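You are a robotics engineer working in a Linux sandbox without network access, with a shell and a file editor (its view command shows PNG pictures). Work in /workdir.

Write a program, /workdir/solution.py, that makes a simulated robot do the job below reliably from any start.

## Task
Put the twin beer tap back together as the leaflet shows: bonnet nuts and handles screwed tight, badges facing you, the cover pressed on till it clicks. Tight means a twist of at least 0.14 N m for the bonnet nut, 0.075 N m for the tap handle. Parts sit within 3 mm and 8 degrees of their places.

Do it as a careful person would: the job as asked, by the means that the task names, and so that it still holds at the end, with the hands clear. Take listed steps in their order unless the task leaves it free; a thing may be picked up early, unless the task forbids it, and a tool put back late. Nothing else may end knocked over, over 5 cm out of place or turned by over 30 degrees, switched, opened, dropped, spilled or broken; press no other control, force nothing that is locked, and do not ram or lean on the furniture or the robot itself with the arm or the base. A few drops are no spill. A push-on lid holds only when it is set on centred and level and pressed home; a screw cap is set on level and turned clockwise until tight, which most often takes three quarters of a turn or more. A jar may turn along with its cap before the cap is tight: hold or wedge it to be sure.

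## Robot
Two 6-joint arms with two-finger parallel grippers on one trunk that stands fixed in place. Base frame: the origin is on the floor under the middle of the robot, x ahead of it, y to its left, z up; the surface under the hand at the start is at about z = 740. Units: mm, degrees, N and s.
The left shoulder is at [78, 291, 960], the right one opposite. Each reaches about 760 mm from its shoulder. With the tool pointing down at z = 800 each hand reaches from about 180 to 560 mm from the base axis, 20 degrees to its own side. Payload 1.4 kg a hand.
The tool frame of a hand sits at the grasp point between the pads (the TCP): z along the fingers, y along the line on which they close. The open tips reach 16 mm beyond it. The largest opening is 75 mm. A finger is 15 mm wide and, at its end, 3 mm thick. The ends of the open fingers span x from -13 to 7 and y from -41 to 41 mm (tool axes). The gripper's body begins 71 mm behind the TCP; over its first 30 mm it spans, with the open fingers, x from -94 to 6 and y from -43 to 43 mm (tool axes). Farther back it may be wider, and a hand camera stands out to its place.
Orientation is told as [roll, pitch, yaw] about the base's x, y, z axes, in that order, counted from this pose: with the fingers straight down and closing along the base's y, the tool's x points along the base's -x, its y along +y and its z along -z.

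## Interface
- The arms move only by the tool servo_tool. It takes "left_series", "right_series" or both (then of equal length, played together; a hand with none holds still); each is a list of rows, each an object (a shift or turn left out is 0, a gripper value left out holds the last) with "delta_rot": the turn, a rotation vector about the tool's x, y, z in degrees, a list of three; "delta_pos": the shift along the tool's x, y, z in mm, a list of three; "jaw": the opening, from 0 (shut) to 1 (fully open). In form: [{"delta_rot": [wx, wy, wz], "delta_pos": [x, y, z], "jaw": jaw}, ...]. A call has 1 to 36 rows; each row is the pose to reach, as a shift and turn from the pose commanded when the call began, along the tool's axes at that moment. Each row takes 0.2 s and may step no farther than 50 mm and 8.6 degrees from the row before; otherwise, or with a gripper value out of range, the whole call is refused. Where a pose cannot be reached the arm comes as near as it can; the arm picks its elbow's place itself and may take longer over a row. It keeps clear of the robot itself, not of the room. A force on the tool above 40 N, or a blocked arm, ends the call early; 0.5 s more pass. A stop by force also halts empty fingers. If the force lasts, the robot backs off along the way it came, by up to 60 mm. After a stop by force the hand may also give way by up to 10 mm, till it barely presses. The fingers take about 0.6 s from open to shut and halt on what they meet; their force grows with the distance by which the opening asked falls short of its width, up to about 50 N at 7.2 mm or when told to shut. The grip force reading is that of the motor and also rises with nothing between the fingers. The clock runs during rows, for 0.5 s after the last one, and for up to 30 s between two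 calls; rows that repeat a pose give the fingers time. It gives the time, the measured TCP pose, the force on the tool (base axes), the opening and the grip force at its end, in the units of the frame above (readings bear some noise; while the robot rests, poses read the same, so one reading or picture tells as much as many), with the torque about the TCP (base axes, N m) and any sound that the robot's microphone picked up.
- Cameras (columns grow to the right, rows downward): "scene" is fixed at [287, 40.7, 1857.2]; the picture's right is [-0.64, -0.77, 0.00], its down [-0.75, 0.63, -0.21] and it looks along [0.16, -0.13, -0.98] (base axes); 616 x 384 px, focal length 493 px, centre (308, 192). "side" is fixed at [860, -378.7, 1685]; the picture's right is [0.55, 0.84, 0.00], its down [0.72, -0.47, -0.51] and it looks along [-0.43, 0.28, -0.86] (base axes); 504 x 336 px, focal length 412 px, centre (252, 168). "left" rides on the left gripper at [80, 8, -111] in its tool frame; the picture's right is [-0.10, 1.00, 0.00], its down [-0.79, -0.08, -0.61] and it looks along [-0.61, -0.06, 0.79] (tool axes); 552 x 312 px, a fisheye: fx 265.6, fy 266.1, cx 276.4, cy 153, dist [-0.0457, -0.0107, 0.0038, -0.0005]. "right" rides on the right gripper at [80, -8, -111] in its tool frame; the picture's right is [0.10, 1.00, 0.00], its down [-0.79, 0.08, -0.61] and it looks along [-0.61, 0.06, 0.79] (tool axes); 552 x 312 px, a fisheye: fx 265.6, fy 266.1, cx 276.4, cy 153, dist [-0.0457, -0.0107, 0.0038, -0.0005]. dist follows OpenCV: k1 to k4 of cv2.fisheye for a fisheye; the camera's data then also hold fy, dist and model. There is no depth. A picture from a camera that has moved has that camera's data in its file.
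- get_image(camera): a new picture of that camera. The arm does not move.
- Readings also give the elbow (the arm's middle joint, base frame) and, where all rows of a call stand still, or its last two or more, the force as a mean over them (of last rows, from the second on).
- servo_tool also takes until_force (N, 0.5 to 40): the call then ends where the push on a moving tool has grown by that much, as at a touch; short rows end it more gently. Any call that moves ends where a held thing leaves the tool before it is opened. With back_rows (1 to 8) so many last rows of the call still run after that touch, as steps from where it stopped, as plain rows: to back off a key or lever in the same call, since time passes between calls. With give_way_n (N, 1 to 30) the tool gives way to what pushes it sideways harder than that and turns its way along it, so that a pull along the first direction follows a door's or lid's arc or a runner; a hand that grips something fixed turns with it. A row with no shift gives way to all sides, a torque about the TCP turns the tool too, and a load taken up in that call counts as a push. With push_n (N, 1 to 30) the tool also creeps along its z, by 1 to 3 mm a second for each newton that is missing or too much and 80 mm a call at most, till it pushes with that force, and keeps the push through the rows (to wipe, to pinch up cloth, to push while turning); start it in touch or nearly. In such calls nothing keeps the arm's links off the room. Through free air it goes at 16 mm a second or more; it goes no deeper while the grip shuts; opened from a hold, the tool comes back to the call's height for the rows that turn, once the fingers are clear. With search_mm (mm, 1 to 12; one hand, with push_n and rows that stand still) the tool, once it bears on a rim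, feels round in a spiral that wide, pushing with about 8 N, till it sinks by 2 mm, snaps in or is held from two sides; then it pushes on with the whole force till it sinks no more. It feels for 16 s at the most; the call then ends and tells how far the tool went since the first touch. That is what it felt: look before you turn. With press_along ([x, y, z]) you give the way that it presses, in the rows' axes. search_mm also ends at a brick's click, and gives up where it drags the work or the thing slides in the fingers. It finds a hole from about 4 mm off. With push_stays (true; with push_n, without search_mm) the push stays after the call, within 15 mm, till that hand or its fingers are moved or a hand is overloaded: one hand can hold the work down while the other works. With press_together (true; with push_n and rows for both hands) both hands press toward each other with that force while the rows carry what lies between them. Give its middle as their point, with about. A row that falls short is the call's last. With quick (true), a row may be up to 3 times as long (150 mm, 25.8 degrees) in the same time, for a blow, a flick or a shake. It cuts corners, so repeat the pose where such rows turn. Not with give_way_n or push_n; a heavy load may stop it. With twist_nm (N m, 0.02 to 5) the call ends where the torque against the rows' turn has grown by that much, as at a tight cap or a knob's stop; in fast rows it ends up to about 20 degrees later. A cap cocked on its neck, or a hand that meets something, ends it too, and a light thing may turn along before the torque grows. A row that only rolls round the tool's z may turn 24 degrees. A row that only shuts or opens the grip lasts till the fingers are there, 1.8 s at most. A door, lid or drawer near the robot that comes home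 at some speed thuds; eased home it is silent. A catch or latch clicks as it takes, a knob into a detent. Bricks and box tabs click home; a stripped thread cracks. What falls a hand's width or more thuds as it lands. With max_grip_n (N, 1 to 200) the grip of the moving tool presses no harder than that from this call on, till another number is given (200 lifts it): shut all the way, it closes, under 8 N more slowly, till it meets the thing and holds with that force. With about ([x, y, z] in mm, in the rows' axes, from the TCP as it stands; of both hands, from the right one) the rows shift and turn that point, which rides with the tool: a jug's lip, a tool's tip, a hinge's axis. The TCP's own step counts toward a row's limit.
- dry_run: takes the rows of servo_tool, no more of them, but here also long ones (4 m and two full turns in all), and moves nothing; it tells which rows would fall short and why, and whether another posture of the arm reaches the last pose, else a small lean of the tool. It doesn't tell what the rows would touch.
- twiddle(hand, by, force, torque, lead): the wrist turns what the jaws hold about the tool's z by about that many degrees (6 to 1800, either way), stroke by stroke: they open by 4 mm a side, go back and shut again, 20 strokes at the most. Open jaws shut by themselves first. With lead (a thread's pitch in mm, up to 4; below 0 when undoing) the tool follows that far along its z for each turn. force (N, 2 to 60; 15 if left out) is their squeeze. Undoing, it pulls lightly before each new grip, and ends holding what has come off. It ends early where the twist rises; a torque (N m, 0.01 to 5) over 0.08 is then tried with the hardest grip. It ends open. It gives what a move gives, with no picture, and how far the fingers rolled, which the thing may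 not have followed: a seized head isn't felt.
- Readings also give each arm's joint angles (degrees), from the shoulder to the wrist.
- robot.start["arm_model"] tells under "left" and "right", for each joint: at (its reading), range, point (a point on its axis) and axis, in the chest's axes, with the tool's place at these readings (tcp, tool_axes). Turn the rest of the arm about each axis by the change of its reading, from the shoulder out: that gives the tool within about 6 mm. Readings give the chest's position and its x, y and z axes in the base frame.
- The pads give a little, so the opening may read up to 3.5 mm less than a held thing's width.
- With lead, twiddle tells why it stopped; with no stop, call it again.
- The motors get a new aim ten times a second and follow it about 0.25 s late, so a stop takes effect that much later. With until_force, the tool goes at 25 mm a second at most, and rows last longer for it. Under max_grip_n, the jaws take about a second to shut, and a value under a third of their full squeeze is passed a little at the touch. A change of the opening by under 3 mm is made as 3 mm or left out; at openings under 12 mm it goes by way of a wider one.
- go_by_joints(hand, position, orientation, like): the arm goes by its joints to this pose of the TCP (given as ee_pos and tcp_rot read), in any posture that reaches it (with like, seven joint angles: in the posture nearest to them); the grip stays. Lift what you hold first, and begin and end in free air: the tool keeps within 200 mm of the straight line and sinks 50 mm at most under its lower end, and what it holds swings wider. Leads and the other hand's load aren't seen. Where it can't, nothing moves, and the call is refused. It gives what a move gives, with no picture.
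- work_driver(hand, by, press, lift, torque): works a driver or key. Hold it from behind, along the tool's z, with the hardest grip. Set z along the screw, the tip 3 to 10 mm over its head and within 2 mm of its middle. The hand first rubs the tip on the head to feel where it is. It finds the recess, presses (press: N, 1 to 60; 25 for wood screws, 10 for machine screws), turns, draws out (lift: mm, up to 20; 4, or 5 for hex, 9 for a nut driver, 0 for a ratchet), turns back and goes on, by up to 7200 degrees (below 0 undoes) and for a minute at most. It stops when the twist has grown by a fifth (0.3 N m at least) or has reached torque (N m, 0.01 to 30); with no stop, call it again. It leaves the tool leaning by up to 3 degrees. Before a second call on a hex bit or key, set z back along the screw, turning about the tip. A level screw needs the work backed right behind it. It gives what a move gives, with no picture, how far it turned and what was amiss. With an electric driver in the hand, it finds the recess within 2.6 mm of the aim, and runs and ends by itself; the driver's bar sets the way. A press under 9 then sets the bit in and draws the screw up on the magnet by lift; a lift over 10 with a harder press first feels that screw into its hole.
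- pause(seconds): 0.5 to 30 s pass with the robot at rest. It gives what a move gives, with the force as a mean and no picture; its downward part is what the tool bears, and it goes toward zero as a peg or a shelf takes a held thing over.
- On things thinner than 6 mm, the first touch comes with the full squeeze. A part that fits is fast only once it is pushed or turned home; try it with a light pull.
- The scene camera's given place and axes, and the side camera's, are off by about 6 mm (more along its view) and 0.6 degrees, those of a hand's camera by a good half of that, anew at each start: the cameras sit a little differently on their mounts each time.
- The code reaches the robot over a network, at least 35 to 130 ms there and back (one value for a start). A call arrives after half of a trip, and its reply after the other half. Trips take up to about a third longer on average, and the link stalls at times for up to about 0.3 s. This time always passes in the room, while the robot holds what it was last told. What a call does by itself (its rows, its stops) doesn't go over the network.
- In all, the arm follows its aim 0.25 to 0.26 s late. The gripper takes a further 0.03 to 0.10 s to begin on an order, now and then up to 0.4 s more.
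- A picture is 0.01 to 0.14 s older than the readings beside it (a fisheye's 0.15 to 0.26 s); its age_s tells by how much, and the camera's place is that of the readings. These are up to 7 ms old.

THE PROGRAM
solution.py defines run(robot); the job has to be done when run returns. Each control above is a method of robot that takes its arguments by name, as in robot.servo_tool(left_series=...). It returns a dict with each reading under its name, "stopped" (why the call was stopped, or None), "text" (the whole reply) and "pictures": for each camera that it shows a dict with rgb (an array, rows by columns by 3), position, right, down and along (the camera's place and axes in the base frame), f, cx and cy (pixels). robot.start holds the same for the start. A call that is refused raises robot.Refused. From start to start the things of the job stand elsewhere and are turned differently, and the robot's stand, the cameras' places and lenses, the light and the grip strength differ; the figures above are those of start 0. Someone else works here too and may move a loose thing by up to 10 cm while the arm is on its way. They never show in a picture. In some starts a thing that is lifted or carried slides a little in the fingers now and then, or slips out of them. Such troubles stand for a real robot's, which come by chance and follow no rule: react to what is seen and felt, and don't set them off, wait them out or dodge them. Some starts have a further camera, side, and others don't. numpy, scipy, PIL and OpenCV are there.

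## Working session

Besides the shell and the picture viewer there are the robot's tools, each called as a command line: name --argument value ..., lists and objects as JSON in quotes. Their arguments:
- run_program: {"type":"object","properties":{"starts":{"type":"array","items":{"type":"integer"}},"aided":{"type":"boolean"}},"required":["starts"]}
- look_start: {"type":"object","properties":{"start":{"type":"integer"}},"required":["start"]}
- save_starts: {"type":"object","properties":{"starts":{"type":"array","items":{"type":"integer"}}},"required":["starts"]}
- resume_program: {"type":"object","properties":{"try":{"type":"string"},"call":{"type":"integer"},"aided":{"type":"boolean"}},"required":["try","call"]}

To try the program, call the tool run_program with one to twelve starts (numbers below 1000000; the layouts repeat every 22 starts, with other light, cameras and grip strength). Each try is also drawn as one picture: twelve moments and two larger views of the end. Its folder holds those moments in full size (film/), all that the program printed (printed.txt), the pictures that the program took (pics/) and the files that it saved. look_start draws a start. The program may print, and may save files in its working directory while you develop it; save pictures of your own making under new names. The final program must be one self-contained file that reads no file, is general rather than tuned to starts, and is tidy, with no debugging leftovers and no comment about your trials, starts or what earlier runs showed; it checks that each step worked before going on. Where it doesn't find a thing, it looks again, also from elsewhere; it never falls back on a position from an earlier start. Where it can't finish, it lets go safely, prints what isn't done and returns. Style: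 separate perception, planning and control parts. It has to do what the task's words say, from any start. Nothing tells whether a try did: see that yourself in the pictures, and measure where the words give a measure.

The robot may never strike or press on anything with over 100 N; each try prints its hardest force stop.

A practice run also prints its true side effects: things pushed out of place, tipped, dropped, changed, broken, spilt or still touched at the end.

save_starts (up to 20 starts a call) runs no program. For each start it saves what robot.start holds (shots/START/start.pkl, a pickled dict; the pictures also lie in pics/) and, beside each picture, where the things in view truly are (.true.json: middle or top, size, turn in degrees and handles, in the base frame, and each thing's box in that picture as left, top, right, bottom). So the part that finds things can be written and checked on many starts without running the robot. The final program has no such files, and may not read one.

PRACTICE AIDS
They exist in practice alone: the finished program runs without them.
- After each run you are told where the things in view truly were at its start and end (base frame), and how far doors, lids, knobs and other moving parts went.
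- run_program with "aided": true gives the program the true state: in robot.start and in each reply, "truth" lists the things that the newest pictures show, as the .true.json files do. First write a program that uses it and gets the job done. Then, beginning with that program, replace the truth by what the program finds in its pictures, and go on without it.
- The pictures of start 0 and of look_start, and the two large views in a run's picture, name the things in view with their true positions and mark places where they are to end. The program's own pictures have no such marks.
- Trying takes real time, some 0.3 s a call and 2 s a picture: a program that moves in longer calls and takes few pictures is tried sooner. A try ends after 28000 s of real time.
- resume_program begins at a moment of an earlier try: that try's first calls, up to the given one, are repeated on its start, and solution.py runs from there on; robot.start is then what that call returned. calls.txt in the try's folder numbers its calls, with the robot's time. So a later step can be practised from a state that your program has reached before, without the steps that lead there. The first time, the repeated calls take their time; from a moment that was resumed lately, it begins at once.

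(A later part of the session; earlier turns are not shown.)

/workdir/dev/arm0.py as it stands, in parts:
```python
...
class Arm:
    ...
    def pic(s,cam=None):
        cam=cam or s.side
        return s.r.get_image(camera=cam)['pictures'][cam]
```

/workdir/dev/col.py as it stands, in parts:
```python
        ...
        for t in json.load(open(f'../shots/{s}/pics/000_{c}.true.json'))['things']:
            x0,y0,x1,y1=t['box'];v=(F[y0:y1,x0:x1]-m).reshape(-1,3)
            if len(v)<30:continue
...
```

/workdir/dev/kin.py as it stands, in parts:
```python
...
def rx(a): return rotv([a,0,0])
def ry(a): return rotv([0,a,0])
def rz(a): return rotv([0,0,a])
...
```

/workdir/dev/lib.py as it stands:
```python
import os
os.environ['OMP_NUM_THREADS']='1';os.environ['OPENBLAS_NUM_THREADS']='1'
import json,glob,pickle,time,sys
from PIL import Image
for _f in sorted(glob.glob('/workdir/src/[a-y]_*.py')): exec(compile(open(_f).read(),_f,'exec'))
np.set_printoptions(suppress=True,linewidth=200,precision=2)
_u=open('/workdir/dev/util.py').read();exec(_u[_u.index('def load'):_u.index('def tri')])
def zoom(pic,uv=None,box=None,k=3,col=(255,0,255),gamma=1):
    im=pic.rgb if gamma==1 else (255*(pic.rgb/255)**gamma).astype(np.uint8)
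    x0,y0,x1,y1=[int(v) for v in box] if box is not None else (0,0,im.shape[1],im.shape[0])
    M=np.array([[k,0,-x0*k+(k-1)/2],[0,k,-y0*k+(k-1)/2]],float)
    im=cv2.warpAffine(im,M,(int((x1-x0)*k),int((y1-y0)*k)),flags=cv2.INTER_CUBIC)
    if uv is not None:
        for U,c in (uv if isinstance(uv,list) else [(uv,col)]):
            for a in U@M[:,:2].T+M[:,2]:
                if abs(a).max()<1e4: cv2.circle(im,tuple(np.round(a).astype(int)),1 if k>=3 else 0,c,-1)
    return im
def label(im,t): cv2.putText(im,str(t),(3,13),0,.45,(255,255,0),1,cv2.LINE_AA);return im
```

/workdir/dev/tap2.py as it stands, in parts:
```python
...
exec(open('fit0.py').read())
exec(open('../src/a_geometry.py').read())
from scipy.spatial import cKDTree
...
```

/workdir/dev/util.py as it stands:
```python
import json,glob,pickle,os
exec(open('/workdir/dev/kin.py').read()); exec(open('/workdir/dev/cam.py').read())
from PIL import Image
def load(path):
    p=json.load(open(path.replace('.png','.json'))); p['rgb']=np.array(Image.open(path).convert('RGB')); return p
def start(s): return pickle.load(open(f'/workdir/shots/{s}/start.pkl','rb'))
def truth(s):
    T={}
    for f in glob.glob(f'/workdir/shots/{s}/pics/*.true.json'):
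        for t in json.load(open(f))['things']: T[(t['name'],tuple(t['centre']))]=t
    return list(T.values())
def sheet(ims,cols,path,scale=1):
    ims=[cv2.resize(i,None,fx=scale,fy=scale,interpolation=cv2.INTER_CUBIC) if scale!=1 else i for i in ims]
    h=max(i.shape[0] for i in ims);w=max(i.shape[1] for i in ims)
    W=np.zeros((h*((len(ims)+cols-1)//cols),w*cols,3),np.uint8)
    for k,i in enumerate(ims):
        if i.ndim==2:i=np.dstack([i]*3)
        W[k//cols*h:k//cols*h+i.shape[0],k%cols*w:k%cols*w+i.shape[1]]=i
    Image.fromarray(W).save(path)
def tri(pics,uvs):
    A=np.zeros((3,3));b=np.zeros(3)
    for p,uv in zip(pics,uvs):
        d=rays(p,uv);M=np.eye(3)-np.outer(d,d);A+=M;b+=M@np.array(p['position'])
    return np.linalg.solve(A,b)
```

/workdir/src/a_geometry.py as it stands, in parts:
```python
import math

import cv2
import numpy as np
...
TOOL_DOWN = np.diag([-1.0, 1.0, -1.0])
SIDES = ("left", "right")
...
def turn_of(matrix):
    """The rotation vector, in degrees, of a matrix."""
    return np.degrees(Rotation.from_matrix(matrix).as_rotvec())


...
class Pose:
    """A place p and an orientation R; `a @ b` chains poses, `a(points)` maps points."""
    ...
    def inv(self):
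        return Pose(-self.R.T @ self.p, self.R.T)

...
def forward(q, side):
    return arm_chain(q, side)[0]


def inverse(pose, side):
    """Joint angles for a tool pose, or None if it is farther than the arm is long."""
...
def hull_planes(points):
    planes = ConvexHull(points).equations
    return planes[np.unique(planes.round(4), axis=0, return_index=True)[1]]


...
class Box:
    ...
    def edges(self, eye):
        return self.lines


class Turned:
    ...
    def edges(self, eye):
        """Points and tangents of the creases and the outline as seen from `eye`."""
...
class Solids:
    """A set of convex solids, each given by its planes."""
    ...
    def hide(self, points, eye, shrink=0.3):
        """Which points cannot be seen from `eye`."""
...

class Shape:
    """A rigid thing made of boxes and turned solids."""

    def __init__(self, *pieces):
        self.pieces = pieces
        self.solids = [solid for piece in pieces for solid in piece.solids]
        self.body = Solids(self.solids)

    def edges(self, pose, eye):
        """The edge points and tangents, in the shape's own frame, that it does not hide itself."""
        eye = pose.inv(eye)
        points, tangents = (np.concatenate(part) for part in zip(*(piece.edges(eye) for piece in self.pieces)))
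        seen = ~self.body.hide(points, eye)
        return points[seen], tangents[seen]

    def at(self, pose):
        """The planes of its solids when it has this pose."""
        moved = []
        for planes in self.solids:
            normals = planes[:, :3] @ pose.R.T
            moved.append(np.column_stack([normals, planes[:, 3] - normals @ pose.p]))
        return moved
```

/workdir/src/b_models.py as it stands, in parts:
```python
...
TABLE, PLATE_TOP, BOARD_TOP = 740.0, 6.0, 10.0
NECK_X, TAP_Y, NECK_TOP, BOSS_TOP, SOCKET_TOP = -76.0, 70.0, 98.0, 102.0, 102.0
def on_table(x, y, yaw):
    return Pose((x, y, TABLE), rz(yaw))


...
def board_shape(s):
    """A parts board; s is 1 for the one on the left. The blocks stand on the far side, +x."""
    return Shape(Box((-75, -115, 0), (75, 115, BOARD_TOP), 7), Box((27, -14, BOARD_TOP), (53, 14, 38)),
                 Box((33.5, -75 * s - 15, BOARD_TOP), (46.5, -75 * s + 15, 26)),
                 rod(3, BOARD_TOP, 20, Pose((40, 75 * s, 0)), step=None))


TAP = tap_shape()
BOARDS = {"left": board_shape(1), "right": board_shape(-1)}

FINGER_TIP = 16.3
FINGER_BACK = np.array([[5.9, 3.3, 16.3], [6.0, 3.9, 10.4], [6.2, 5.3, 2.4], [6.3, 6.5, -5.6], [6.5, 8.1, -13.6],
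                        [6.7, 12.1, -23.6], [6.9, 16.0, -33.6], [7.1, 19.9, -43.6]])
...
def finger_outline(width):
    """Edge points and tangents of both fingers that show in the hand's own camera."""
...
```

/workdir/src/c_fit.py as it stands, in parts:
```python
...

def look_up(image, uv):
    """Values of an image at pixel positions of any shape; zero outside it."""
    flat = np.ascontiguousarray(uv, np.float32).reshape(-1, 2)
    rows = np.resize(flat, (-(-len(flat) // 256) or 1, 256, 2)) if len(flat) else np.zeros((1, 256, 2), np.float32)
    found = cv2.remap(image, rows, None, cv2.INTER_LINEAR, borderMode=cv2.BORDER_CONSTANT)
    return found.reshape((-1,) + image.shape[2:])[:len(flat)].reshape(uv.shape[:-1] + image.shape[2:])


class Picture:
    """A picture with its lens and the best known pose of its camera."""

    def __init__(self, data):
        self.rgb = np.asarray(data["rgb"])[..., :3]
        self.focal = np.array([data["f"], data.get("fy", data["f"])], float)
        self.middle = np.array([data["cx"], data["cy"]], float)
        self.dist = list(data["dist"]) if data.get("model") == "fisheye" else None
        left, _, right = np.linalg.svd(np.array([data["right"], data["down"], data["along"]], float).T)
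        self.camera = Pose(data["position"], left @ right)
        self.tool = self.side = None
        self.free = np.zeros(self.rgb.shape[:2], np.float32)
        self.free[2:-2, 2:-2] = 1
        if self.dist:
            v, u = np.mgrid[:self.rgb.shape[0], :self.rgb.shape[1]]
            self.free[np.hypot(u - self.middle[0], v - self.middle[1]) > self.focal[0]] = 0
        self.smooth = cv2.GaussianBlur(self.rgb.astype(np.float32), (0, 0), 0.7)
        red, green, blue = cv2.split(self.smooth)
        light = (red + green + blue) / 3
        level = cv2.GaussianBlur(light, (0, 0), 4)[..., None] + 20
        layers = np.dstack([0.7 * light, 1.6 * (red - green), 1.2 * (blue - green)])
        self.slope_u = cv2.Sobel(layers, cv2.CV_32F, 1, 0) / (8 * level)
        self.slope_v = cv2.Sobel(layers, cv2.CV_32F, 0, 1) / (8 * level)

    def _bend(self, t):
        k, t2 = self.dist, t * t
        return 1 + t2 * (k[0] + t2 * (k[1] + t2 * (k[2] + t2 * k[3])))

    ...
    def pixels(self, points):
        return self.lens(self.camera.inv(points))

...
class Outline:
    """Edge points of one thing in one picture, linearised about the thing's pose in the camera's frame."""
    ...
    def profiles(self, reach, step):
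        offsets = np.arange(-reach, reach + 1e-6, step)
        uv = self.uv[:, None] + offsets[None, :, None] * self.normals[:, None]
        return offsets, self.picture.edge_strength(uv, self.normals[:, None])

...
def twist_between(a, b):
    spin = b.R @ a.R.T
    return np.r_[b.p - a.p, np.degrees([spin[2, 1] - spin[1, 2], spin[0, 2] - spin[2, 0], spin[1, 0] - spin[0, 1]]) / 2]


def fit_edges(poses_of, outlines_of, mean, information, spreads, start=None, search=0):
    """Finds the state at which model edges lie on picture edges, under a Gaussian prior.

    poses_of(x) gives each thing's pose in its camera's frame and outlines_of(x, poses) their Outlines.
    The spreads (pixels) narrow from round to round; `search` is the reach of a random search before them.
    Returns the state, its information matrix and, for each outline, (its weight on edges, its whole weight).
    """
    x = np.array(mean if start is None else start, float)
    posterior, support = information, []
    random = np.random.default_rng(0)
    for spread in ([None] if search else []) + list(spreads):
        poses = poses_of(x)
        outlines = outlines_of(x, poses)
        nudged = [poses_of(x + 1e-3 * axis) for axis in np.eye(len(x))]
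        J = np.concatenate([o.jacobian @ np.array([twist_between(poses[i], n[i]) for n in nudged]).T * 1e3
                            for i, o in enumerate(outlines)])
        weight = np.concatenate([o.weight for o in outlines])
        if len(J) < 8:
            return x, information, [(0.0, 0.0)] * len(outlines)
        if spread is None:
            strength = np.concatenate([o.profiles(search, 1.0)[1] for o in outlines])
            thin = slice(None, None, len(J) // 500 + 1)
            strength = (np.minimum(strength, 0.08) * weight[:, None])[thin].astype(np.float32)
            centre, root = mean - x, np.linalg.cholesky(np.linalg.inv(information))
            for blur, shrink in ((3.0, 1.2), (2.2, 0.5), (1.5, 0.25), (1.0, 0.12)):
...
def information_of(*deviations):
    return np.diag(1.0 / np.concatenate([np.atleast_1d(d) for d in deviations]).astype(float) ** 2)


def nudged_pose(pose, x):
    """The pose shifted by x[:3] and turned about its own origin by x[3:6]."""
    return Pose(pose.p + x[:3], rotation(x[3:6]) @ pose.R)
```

View /workdir/start0/pics/000_scene.png

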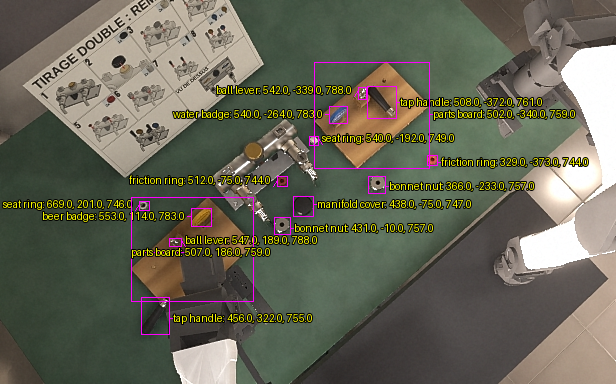

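```bash
cd /workdir/dev; sed -i "s/            x0,y0,x1,y1=t\['box'\]/            if 'box' not in t: continue\n            x0,y0,x1,y1=t['box']/" col.py; python col.py; python - <<'E'
from lib import *
ims=[]
for s in range(20):
    d=start(s);pic=Picture(d['pictures']['scene'])
    g=np.stack(np.meshgrid(np.arange(900,150,-3.),np.arange(750,-750,-3.),indexing='ij'),-1);g=np.dstack([g,np.full(g.shape[:2],750.)])
    ims.append(label(look_up(pic.rgb,pic.pixels(g)).copy(),s))
sheet(ims,4,'../v/a.png')
d=start(0);print(d.keys());print(d['text'][:600])
print([ (np.round(start(s)['chest position'],1).tolist()) for s in range(20)])
E
```

```text
mat              80 [-0.26 -0.19 -0.12] [-0.25 -0.19 -0.13] [4.   4.33 4.65]
seat ring        131 [0.19 0.22 0.28] [0.06 0.09 0.13] [0.41 0.73 1.02]
friction ring    125 [0.82 1.06 1.2 ] [-0.09 -0.01  0.04] [-0.82 -0.31  0.03]
beer badge       72 [0.47 0.51 0.54] [-1.33 -1.04 -0.64] [-0.6  -0.03  0.33]
water badge      71 [-0.22 -0.08  0.09] [0.4  0.52 0.57] [-0.47  0.19  0.48]
bonnet nut       143 [0.19 0.25 0.3 ] [0.01 0.08 0.15] [0.17 0.49 1.03]
tap handle       150 [0.17 0.24 0.35] [-0.04  0.09  0.13] [-1.09 -0.63 -0.27]
manifold cover   78 [0.14 0.23 0.27] [0.01 0.11 0.15] [-1.22 -0.69 -0.42]
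parts board      144 [0.45 0.5  0.52] [-0.28 -0.25 -0.18] [-0.11  0.22  0.46]
dict_keys(['stopped', 'text', 'time', 'left_ee_pos', 'left_tcp_rot', 'left_ft_force', 'left_ft_torque', 'left_grip_width', 'left_finger_force', 'left_joint angles', 'left_elbow', 'right_ee_pos', 'right_tcp_rot', 'right_ft_force', 'right_ft_torque', 'right_grip_width', 'right_finger_force', 'right_joint angles', 'right_elbow', 'chest position', 'chest axes', 'pictures', 'arm_model'])
time: 0.0
left_ee_pos: [295.0, 160.3, 1002.3]
left_tcp_rot: [0.1, -0.4, -0.2]
left_ft_force: [0.3, 0.0, -0.9]
left_ft_torque: [0.01, 0.03, -0.02]
left_grip_width: 75.0
left_finger_force: 0.1
left_joint angles: [26.8, 8.6, 0.0, 90.2, 80.9, 90.3, 26.6]
left_elbow: [112.9, 273.1, 1221.1]
right_ee_pos: [266.6, -451.4, 1001.1]
right_tcp_rot: [-0.6, 0.0, -0.3]
right_ft_force: [-0.2, -0.6, -0.3]
right_ft_torque: [0.0, 0.02, -0.01]
right_grip_width: 75.0
right_finger_force: 0.1
right_joint angles: [-30.9, 4.3, 0.0, 95.3, 80.1, 90.6, -30.6]
right_elbow: [93.9, -320.0, 1222.9]
chest position: [-0.0, 0.1
[[-0.0, 0.1, 959.9], [0.3, 0.2, 960.0], [-0.0, 0.0, 960.0], [-0.1, 0.1, 959.9], [0.1, -0.2, 959.8], [0.1, -0.1, 960.2], [0.2, -0.0, 960.2], [-0.1, -0.1, 960.1], [0.0, -0.1, 960.1], [0.1, 0.0, 960.0], [0.2, -0.0, 960.2], [0.1, -0.1, 960.1], [0.1, 0.1, 960.1], [-0.1, -0.1, 960.0], [0.0, -0.3, 960.0], [-0.0, -0.1, 960.1], [-0.1, -0.0, 960.0], [0.1, -0.1, 960.1], [-0.1, -0.1, 960.0], [0.1, 0.1, 959.9]]
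```

View /workdir/v/a.png

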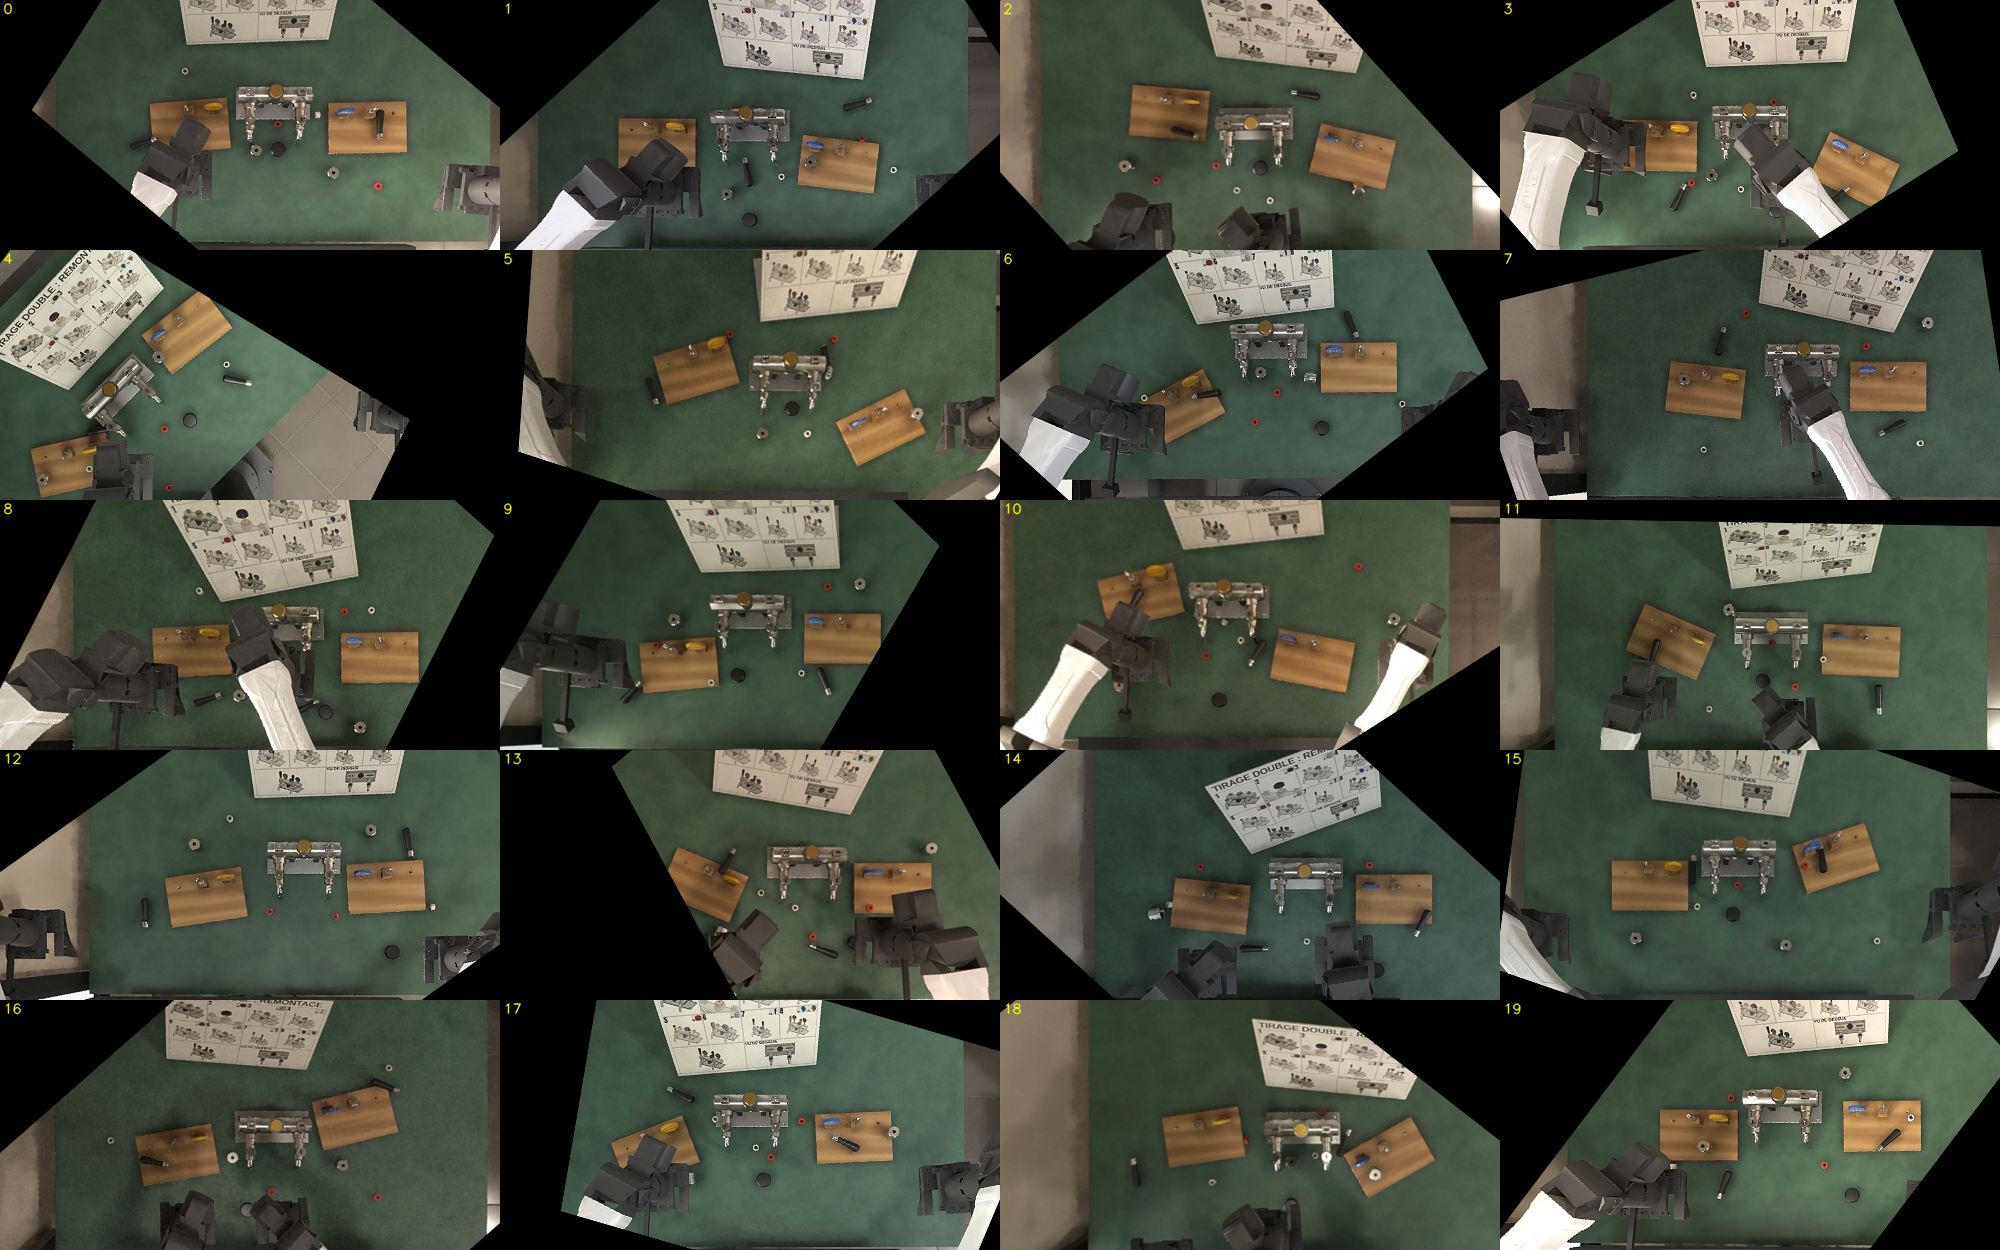

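```bash
cd /workdir/dev; python - <<'E'
from lib import *
for s in range(20):
    for t in truth(s):
        if 'leaf' in t['name'] or t['name'] not in('seat ring','friction ring','beer badge','water badge','manifold cover','tap handle','parts board','bonnet nut','ball lever'): print(s,t)
for t in truth(0):print(t)
d=start(0);p=d['pictures']['left'];print({k:v for k,v in p.items() if k!='rgb'})
def reading(o,s):
    r=o[s+'_tcp_rot'];return Pose(o[s+'_ee_pos'],rz(r[2])@ry(r[1])@rx(r[0])@TOOL_DOWN)
M=[reading(start(s),'left').inv@Picture(start(s)['pictures']['left']).camera for s in range(20)]
print(np.mean([m.p for m in M],0),np.std([m.p for m in M],0),np.mean([turn_of(m.R) for m in M],0).round(3),np.std([turn_of(m.R) for m in M],0))
M=[reading(start(s),'right').inv@Picture(start(s)['pictures']['right']).camera for s in range(20)]
print(np.mean([m.p for m in M],0),np.std([m.p for m in M],0),np.mean([turn_of(m.R) for m in M],0).round(3),np.std([turn_of(m.R) for m in M],0))
E
```

```text
{'name': 'seat ring', 'centre': [669.0, 201.0, 746.0], 'size': [18.0, 18.0, 12.0], 'yaw': -77.0, 'tilt': 0, 'foot_top_z': [740.0, 752.0], 'box': [306, 213, 314, 222]}
{'name': 'ball lever', 'centre': [547.0, 189.0, 788.0], 'size': [18.0, 18.0, 72.0], 'yaw': -85.0, 'tilt': 0, 'foot_top_z': [752.0, 824.0], 'box': [298, 186, 310, 209]}
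{'name': 'friction ring', 'centre': [512.0, -75.0, 744.0], 'size': [21.0, 21.0, 9.0], 'yaw': -126.0, 'tilt': 0, 'foot_top_z': [740.0, 749.0], 'box': [158, 170, 170, 182]}
{'name': 'beer badge', 'centre': [553.0, 114.0, 783.0], 'size': [50.0, 8.0, 67.0], 'yaw': -85.0, 'tilt': 0, 'foot_top_z': [750.0, 817.0], 'box': [247, 189, 276, 213]}
{'name': 'seat ring', 'centre': [540.0, -192.0, 749.0], 'size': [18.0, 18.0, 12.0], 'yaw': 3.0, 'tilt': 90, 'foot_top_z': [738.0, 760.0]}
{'name': 'ball lever', 'centre': [542.0, -339.0, 788.0], 'size': [18.0, 18.0, 72.0], 'yaw': -89.0, 'tilt': 0, 'foot_top_z': [752.0, 824.0], 'box': [68, 198, 83, 218]}
{'name': 'friction ring', 'centre': [329.0, -373.0, 744.0], 'size': [21.0, 21.0, 9.0], 'yaw': -37.0, 'tilt': 0, 'foot_top_z': [740.0, 749.0], 'box': [34, 116, 42, 127]}
{'name': 'water badge', 'centre': [540.0, -264.0, 783.0], 'size': [50.0, 8.0, 67.0], 'yaw': -89.0, 'tilt': 0, 'foot_top_z': [750.0, 817.0], 'box': [85, 194, 106, 217]}
{'name': 'bonnet nut', 'centre': [431.0, -10.0, 757.0], 'size': [34.0, 34.0, 35.0], 'yaw': -172.0, 'tilt': 0, 'foot_top_z': [740.0, 775.0], 'box': [166, 126, 191, 154]}
{'name': 'tap handle', 'centre': [456.0, 322.0, 755.0], 'size': [24.0, 24.0, 86.0], 'yaw': 47.0, 'tilt': 97, 'foot_top_z': [736.0, 775.0], 'box': [361, 114, 401, 140]}
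{'name': 'bonnet nut', 'centre': [366.0, -233.0, 757.0], 'size': [34.0, 34.0, 35.0], 'yaw': 152.0, 'tilt': 0, 'foot_top_z': [740.0, 775.0], 'box': [64, 116, 85, 141]}
{'name': 'tap handle', 'centre': [508.0, -372.0, 761.0], 'size': [24.0, 24.0, 86.0], 'yaw': 179.0, 'tilt': 87, 'foot_top_z': [746.0, 775.0], 'box': [57, 171, 76, 202]}
{'name': 'manifold cover', 'centre': [438.0, -75.0, 747.0], 'size': [44.0, 44.0, 14.0], 'yaw': -50.0, 'tilt': 0, 'foot_top_z': [740.0, 754.0], 'box': [138, 132, 162, 157]}
{'name': 'parts board', 'centre': [507.0, 186.0, 759.0], 'size': [230.0, 150.0, 38.0], 'yaw': -85.0, 'tilt': 0, 'foot_top_z': [740.0, 778.0], 'box': [223, 109, 363, 199]}
{'name': 'parts board', 'centre': [502.0, -340.0, 759.0], 'size': [230.0, 150.0, 38.0], 'yaw': -89.0, 'tilt': 0, 'foot_top_z': [740.0, 778.0], 'box': [39, 147, 123, 213]}
{'position': array([ 213.9,  168.5, 1112.2]), 'right': array([0.1 , 0.99, 0.  ]), 'down': array([ 0.78, -0.08,  0.62]), 'along': array([ 0.61, -0.06, -0.79]), 'f': 265.6, 'cx': 276.4, 'cy': 153.0, 'fy': 266.1, 'dist': array([-0.05, -0.01,  0.  , -0.  ]), 'model': 'fisheye', 'age_s': 0.216}
[  80.52    7.94 -110.71] [0.48 0.24 0.27] [-28.45 -31.36  91.79] [0.06 0.05 0.05]
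[  80.45   -7.8  -110.45] [0.36 0.32 0.16] [-30.58 -27.72  81.1 ] [0.06 0.06 0.05]
```

```bash
cd /workdir/src; python - <<'E'
import re
s=open('b_models.py').read()
s=s.replace('''BOARDS = {"left": board_shape(1), "right": board_shape(-1)}
''','''BOARDS = {"left": board_shape(1), "right": board_shape(-1)}
LEAFLET = Solids([hull_planes(np.array([(x, y, z) for x, z in ((-12, 0), (180, 275), (205, 275), (205, 0))
                                        for y in (-222, 222)]))])
''')
open('b_models.py','w').write(s)
s=open('c_fit.py').read()
s=s.replace('''        self.tool = self.side = None
''','''        self.given, self.name, self.joints, self.tool = self.camera, name, None, None
''').replace('def __init__(self, data):\n        self.rgb','def __init__(self, name, data):\n        self.rgb')
s=s.replace('''    def _bend(self, t):''','''    @cached_property
    def tones(self):
        """Redness, blueness and lightness of each pixel, in logarithms, measured against the green mat."""
        logs = np.log(self.smooth + 8)
        tones = np.dstack([logs[..., 0] - logs[..., 1], logs[..., 2] - logs[..., 1], logs.mean(2)])
        samples = tones[::3, ::3].reshape(-1, 3)
        green = samples[(samples[:, 0] < -0.07) & (samples[:, 1] < -0.06) & (samples[:, 2] > 3.3)]
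        return tones - (np.median(green, 0) if len(green) > 200 else np.float32([-0.19, -0.19, 4.3]))

    def colour(self, name):
        """How much each pixel looks like this material, from 0 to 1."""
        if name not in self.colours:
            likeness = 1.0
            for tone, (low, high), soft in zip(cv2.split(self.tones), COLOURS[name], (0.08, 0.08, 0.2)):
                likeness = likeness * np.clip(np.minimum(tone - low, high - tone) / soft + 0.5, 0, 1)
            self.colours[name] = likeness
        return self.colours[name]

    def _bend(self, t):''')
s=s.replace('''        self.free = np.zeros''','''        self.colours = {}
        self.free = np.zeros''')
s=s.replace('''def look_up(''','''ANY = (-9.0, 9.0)
COLOURS = {"mat": ((-0.2, 0.11), (-0.15, 0.15), ANY), "wood": ((0.36, 0.66), (-0.42, -0.08), ANY),
           "brass": ((0.3, 0.7), (-1.0, -0.3), ANY), "grey": ((0.12, 0.4), (-0.12, 0.3), ANY),
           "paper": ((0.12, 0.4), (-0.15, 0.25), (0.25, 9.0)), "red": ((0.7, 9.0), (-0.3, 0.4), ANY),
           "black": ((0.06, 0.42), (-0.12, 0.35), (-9.0, -0.3)), "white": ((0.1, 0.38), (-0.08, 0.3), (0.3, 9.0)),
           "yellow": ((0.3, 0.75), (-9.0, -0.55), ANY), "blue": ((-9.0, 0.15), (0.3, 9.0), ANY)}


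def look_up(''',1)
open('c_fit.py','w').write(s)
s=open('a_geometry.py').read()
s=s.replace('import math\n','import math\nfrom functools import cached_property\n',1)
open('a_geometry.py','w').write(s)
E
cat > d_survey.py <<'E'


# ----------------------------------------------------------------------------
# Perception: the fixed things, and how far the arms' readings are off
# ----------------------------------------------------------------------------

def grid(xs, ys, z):
    return [(x, y, z) for x in xs for y in ys]


TAP_LOOK = [("brass", 1.0, grid((-8, 0, 8), (-8, 0, 8), BOSS_TOP)),
            ("grey", 1.0, grid((-12, 12), (-95, -70, -40, 40, 70, 95), 78) + grid((-45,), (-100, -35, 0, 35, 100), 6)),
            ("grey", 1.0, grid((-35, -55, -76, -95, -115), (-TAP_Y, TAP_Y), 72)),
            ("grey", -1.0, grid((-100, -130), (-120, -20, 20, 120), 30) + grid((-30, 30), (-140, 140), 30))]
BOARD_LOOK = [("wood", 2.0, grid((-65, -30, 10, 65), (-105, -50, 0, 50, 105), BOARD_TOP)),
              ("wood", -1.0, grid((-87, 87), (-100, -35, 35, 100), 5) + grid((-60, 0, 60), (-127, 127), 5)),
              ("mat", 1.0, grid((-87, 87), (-100, -35, 35, 100), 5) + grid((-60, 0, 60), (-127, 127), 5))]
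LEAFLET_LOOK = [("paper", 2.0, [(x, y, 1.37 * x) for x in (8, 50, 110, 180) for y in (-198, -100, 0, 100, 198)]),
                ("mat", 1.0, grid((-14,), (-190, -100, 0, 100, 190), 0)),
                ("paper", -1.0, [(x, y, 1.37 * x) for x in (10, 60, 120) for y in (-226, 226)])]


def place_on_table(pictures, look, yaws, apart=()):
    """The (x, y, yaw) at which a pattern of colours best matches the pictures, and the match from -1 to 1."""
    layers = [[(2 * cv2.GaussianBlur(picture.colour(colour), (0, 0), 1.0) - 1) * picture.free
               for colour, _, _ in look] for picture in pictures]

    def match(tries):
        c, s = np.cos(np.radians(tries[:, 2:])), np.sin(np.radians(tries[:, 2:]))
        total = 0.0
        for k, (_, weight, points) in enumerate(look):
            x, y, z = np.array(points, float).T
            world = np.stack([tries[:, :1] + c * x - s * y, tries[:, 1:2] + s * x + c * y, 0 * c + z + TABLE], -1)
            pixels = [picture.pixels(world) for picture in pictures]
            votes = sum(look_up(layer[k], uv) for layer, uv in zip(layers, pixels))
            seen = sum(look_up(picture.free, uv) for picture, uv in zip(pictures, pixels))
            total = total + weight * (votes / np.maximum(seen, 1)).mean(1)
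        for x, y in apart:
            total = total - 9 * (np.hypot(tries[:, 0] - x, tries[:, 1] - y) < 170)
        return total / sum(abs(weight) for _, weight, _ in look)

    places = np.array(grid(np.arange(150.0, 950, 16), np.arange(-800.0, 800, 16), 0))
    tries = np.concatenate([places + [0, 0, yaw] for yaw in yaws])
    scores = np.concatenate([match(part) for part in np.array_split(tries, len(yaws))])
    random = np.random.default_rng(0)
    for spread in (8, 4, 2):
        best = tries[np.argsort(-scores)[:20]]
        tries = np.concatenate([best, best.repeat(40, 0) + random.normal(0, spread, (800, 3)) * [1, 1, 0.6]])
        scores = match(tries)
    return tries[np.argmax(scores)], float(scores.max())


def find_mount(shots, given):
    """The pose of a hand's camera in the frame of its fingers, from (picture, opening) pairs."""
    outlines = [finger_outline(width) for _, width in shots]
    shifts = np.array([(x, y, z) for x in np.arange(-10.0, 11) for y in np.arange(-8.0, 9) for z in np.arange(-12.0, 13, 2)])
    scores = 0
    for (picture, _), (points, tangents) in zip(shots, outlines):
        outline = Outline(picture, points, tangents, given.inv)
        strength = cv2.GaussianBlur(np.minimum(outline.profiles(60, 1.0)[1], 0.06), (5, 1), 1.2)
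        index = np.clip(-shifts @ given.R @ outline.jacobian[:, :3].T + 60.5, 0, 120).astype(int)
        scores = scores + strength[np.arange(len(strength)), index].sum(1)
    x, _, support = fit_edges(
        lambda x: [nudged_pose(given, x).inv] * len(shots),
        lambda x, poses: [Outline(shot[0], *edges, pose) for shot, edges, pose in zip(shots, outlines, poses)],
        np.zeros(6), information_of([3.5] * 3, [0.25] * 3), (2.5, 2, 1.5, 1, 0.8),
        start=np.r_[shifts[np.argmax(scores)], 0, 0, 0])
    return nudged_pose(given, x), share_of(support)


def share_of(support):
    return sum(found for found, _ in support) / (sum(whole for _, whole in support) + 1e-6)


class Survey:
    """One estimate, improved by every picture, of where the tap and boards stand and how the readings err.

    An arm's errors are six lasting joint offsets, six that fade as the joint moves, and a shift of the fingers.
    """

    SLOTS = {"left": slice(0, 15), "right": slice(15, 30), "scene": slice(30, 36), "side": slice(36, 42),
             "tap": slice(42, 45), "left board": slice(45, 48), "right board": slice(48, 51)}
    SHAPES = {"tap": TAP, "left board": BOARDS["left"], "right board": BOARDS["right"]}
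    PLAY, FADING = np.array([0.2, 0.15, 0.15, 0.25, 0.25, 0.25]), 12.0

    def __init__(self):
        arm = np.r_[1.2, 1.2, 1.2, 1.8, 1.8, 2.5, self.PLAY, 2, 1, 2]
        self.x = np.zeros(51)
        self.covariance = np.diag(np.r_[arm, arm, [6, 6, 9, 0.6, 0.6, 0.6] * 2, [12, 12, 3] * 3] ** 2)
        self.mounts, self.joints, self.known, self.leaflet = {}, {}, [], None

    def pose(self, name, x=None):
        return on_table(*(self.x if x is None else x)[self.SLOTS[name]])

    def moved(self, side, joints):
        """Lets the passing part of the joint offsets fade with the way that each joint has gone."""
        kept = np.ones(len(self.x))
        play = np.arange(len(self.x))[self.SLOTS[side]][6:12]
        kept[play] = np.exp(-np.abs(joints - self.joints.get(side, joints)) / self.FADING)
        self.joints[side] = joints
        self.x *= kept
        self.covariance *= np.outer(kept, kept)
        self.covariance[play, play] += self.PLAY ** 2 * (1 - kept[play] ** 2)

    def tool(self, side, joints, x=None):
        """The true pose of a tool whose joints read like this."""
        error = (self.x if x is None else x)[self.SLOTS[side]]
        return forward(joints + error[:6] + error[6:12], side) @ Pose(error[12:])

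    def joints_for(self, side, pose):
        """What the joints read when the tool truly has this pose; None if the arm is too short."""
        error = self.x[self.SLOTS[side]]
        joints = inverse(pose @ Pose(-error[12:]), side)
        return None if joints is None else joints - error[:6] - error[6:12]

    def camera(self, picture, x=None):
        if picture.name in SIDES:
            return self.tool(picture.name, picture.joints, x) @ self.mounts[picture.name]
        return nudged_pose(picture.given, (self.x if x is None else x)[self.SLOTS[picture.name]])

    def place(self, picture):
        picture.camera = self.camera(picture)
        if picture.name in SIDES:
            picture.tool = picture.camera @ self.mounts[picture.name].inv

    def solids(self):
        found = [solid for name in self.known for solid in self.SHAPES[name].at(self.pose(name))]
        return found + (moved_solids(LEAFLET.list, self.leaflet) if self.leaflet else [])

    def find_things(self, pictures):
        """Looks for the tap, the boards and the leaflet by their colours; tells whether the tap was found."""
        tap, match = place_on_table(pictures, TAP_LOOK, np.arange(-90, 91, 10))
        dbg("tap", tap, match)  # DBG
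        if match < 0.4:
            return False
        self.x[self.SLOTS["tap"]], self.known, apart = tap, ["tap"], [tap[:2]]
        yaws = tap[2] + np.arange(-50, 51, 10)
        for _ in SIDES:
            board, match = place_on_table(pictures, BOARD_LOOK, yaws, apart)
            name = "left board" if self.pose("tap").inv(np.r_[board[:2], 0])[1] > 0 else "right board"
            dbg(name, board, match)  # DBG
            if match > 0.35 and name not in self.known:
                self.x[self.SLOTS[name]] = board
                self.known.append(name)
            apart.append(board[:2])
        leaflet, match = place_on_table(pictures, LEAFLET_LOOK, yaws)
        dbg("leaflet", leaflet, match)  # DBG
        self.leaflet = on_table(*leaflet) if match > 0.3 else None
        return True

    def improve(self, picture, others=()):
        """Fits the fixed things to a picture, of which `others` are solids that may hide them; gives the fit."""
        self.place(picture)
        blockers = Solids(self.solids() + list(others))
        information = np.linalg.inv(self.covariance)

        def poses_of(x):
            view = self.camera(picture, x).inv
            return [view @ self.pose(name, x) for name in self.known]

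        def outlines_of(x, poses):
            eye, found = self.camera(picture, x).p, []
            for name, seen in zip(self.known, poses):
                pose = self.pose(name, x)
                points, tangents = self.SHAPES[name].edges(pose, eye)
                keep = ~blockers.hide(self.pose(name)(points), picture.camera.p, 1.0)
                found.append(Outline(picture, points[keep], tangents[keep], seen))
            return found

        doubt = edge_doubt(poses_of, outlines_of, self.x, self.covariance)
        if doubt is None:
            return 0.0
        spreads = [s for s in (3.0, 2.0, 1.4, 1.0, 0.8) if s < 1.5 + doubt]
        x, information, support = fit_edges(poses_of, outlines_of, self.x, information, spreads,
                                            search=int(min(4 * doubt, 70)) if doubt > 1.5 else 0)
        dbg("improve", picture.name, "doubt %.1f" % doubt, np.round(support).tolist(), "%.2f" % share_of(support))  # DBG
        if share_of(support) > 0.4:
            self.x, self.covariance = x, np.linalg.inv(information)
            self.place(picture)
        return share_of(support)
E
python - <<'E'
s=open('/workdir/src/a_geometry.py').read()
s=s.replace('''        moved = []
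        for planes in self.solids:
            normals = planes[:, :3] @ pose.R.T
            moved.append(np.column_stack([normals, planes[:, 3] - normals @ pose.p]))
        return moved
''','''        return moved_solids(self.solids, pose)
''').replace('''class Shape:''','''def moved_solids(solids, pose):
    moved = []
    for planes in solids:
        normals = planes[:, :3] @ pose.R.T
        moved.append(np.column_stack([normals, planes[:, 3] - normals @ pose.p]))
    return moved


class Shape:''')
open('/workdir/src/a_geometry.py','w').write(s)
s=open('/workdir/src/c_fit.py').read()
s=s.replace('''def fit_edges(''','''def linearised(poses_of, outlines_of, x):
    """The outlines at state x, and how far each of their points moves along its normal as x changes."""
    poses = poses_of(x)
    outlines = outlines_of(x, poses)
    nudged = [poses_of(x + 1e-3 * axis) for axis in np.eye(len(x))]
    return outlines, np.concatenate([o.jacobian @ np.array([twist_between(poses[i], n[i]) for n in nudged]).T * 1e3
                                     for i, o in enumerate(outlines)])


def edge_doubt(poses_of, outlines_of, mean, covariance):
    """By how many pixels the edges may be off; None if too few are in view."""
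    J = linearised(poses_of, outlines_of, mean)[1]
    return float(np.sqrt(((J @ covariance) * J).sum(1).mean())) if len(J) > 40 else None


def fit_edges(''').replace('''        poses = poses_of(x)
        outlines = outlines_of(x, poses)
        nudged = [poses_of(x + 1e-3 * axis) for axis in np.eye(len(x))]
        J = np.concatenate([o.jacobian @ np.array([twist_between(poses[i], n[i]) for n in nudged]).T * 1e3
                            for i, o in enumerate(outlines)])
''','''        outlines, J = linearised(poses_of, outlines_of, x)
''')
open('/workdir/src/c_fit.py','w').write(s)
s=open('/workdir/dev/lib.py').read()
s=s.replace("for _f in sorted","VERB=[1]\ndef dbg(*a):\n    if VERB[0]:print(*a)\nfor _f in sorted")
s+='''
def reading(o,s):
    r=o[s+'_tcp_rot'];return Pose(o[s+'_ee_pos'],rz(r[2])@ry(r[1])@rx(r[0])@TOOL_DOWN)
'''
open('/workdir/dev/lib.py','w').write(s)
E
cd ../dev; cat > t1.py <<'E'
from lib import *
VERB[0]=0
log=[]
import builtins
def dbg(*a): log.append(a)
import lib;lib.dbg=dbg
ims=[]
for s in range(20):
    d=start(s);t0=time.time();log.clear()
    pics=[Picture(c,d['pictures'][c]) for c in('scene',)]
    S=Survey();S.find_things(pics)
    print(s,' | '.join(f"{a[0][:7]} {np.round(a[1]).astype(int).tolist()} {a[2]:.2f}" for a in log),'%.1fs'%(time.time()-t0),end=' ');log.clear()
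    if S.known:print('%.2f'%S.improve(pics[0]),'%.1fs'%(time.time()-t0))
    else: print()
    pic=pics[0]
    U=[(pic.pixels(S.pose(n)(S.SHAPES[n].edges(S.pose(n),pic.camera.p)[0][::2])),(255,0,255)) for n in S.known]
    if S.leaflet:U.append((pic.pixels(S.leaflet(np.array([(x,y,1.37*x) for x in np.arange(0,193,8) for y in(-210,210)]+grid((0,),range(-210,210,10),0)))),(255,0,0)))
    ims.append(label(zoom(pic,U,k=.8),s))
sheet(ims,4,'../v/a.png')
E
python t1.py
```

```text
0 tap [601, -67, 2] 0.97 | right b [521, -353, 1] 0.98 | left bo [529, 183, 3] 0.55 | leaflet [776, -23, 2] 0.91 1.0s 0.55 1.2s
1 tap [534, -8, 0] 0.95 | right b [410, -264, -6] 1.00 | left bo [476, 282, -1] 0.56 | leaflet [687, -125, -6] 0.97 0.9s 0.54 1.1s
2 tap [537, -16, 2] 0.91 | left bo [561, 245, -5] 0.96 | right b [431, -308, -13] 0.93 | leaflet [709, -103, -6] 0.69 0.8s 0.59 1.0s
3 tap [541, -4, -1] 0.78 | right b [393, -308, -28] 0.75 | left bo [468, 248, -2] 0.60 | leaflet [705, -86, 3] 0.93 0.8s 0.50 1.0s
4 tap [490, 403, 44] 0.88 | right b [657, 193, 37] 0.86 | left bo [254, 535, 10] 0.57 | leaflet [633, 407, 47] 0.73 0.7s 0.55 0.9s
5 tap [533, -106, -1] 0.87 | right b [370, -390, 26] 0.95 | left bo [544, 164, 17] 0.89 | leaflet [709, -240, 7] 0.79 0.9s 0.54 1.1s
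6 tap [631, -60, 2] 0.90 | right b [553, -324, 0] 0.99 | left bo [429, 218, 28] 0.57 | leaflet [714, -35, 7] 0.84 0.9s 0.58 1.1s
7 tap [577, -152, -3] 0.80 | left bo [481, 135, -6] 1.00 | right b [494, -413, -1] 0.99 | leaflet [703, -231, -10] 0.84 0.9s 0.59 1.2s
8 tap [539, -109, -1] 0.67 | right b [431, -384, 0] 0.98 | left bo [450, 176, 5] 0.63 | leaflet [639, -110, 10] 0.99 0.9s 0.47 1.2s
9 tap [572, -13, 0] 0.99 | left bo [409, 214, 7] 0.89 | right b [490, -274, 0] 0.89 | leaflet [697, -54, 1] 0.98 1.0s 0.53 1.2s
10 tap [604, 55, -1] 0.95 | right b [422, -186, -11] 0.97 | left bo [616, 331, 13] 0.54 | leaflet [775, -4, 5] 0.95 0.8s 0.52 1.0s
11 tap [525, -60, 0] 0.94 | left bo [476, 241, -24] 0.96 | right b [449, -334, -2] 0.95 | leaflet [660, -156, 7] 0.83 0.9s 0.63 1.1s
12 tap [586, -161, -2] 0.95 | left bo [461, 134, 9] 0.99 | right b [491, -407, 3] 0.98 | leaflet [767, -223, 1] 0.97 0.9s 0.64 1.1s
13 tap [574, -161, 1] 0.98 | left bo [500, 137, -26] 0.75 | right b [490, -425, -1] 0.65 | leaflet [742, -101, -9] 1.00 0.9s 0.52 1.1s
14 tap [538, -168, 1] 0.96 | right b [454, -432, 0] 0.99 | left bo [435, 121, -7] 0.97 | leaflet [662, -196, 20] 0.71 0.8s 0.60 1.1s
15 tap [579, 37, -1] 0.94 | left bo [496, 302, 0] 0.91 | right b [578, -253, 17] 0.90 | leaflet [730, 89, -7] 0.80 0.8s 0.55 1.0s
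16 tap [529, -64, -1] 0.91 | left bo [437, 219, 9] 0.96 | right b [550, -315, 14] 0.90 | leaflet [709, 38, -5] 0.73 0.8s 0.61 1.0s
17 tap [575, -4, 2] 0.98 | right b [492, -308, 2] 0.89 | left bo [449, 282, 22] 0.32 | leaflet [695, 15, 3] 0.85 0.8s 0.58 1.0s
18 tap [527, -159, -1] 0.93 | left bo [490, 142, 9] 0.97 | right b [430, -418, 29] 0.91 | leaflet [622, -254, -6] 0.76 0.8s 0.60 1.0s
19 tap [591, -103, 1] 0.99 | right b [525, -400, 2] 0.94 | left bo [501, 158, -1] 0.84 | leaflet [751, -195, 4] 0.97 0.8s 0.59 1.0s
```

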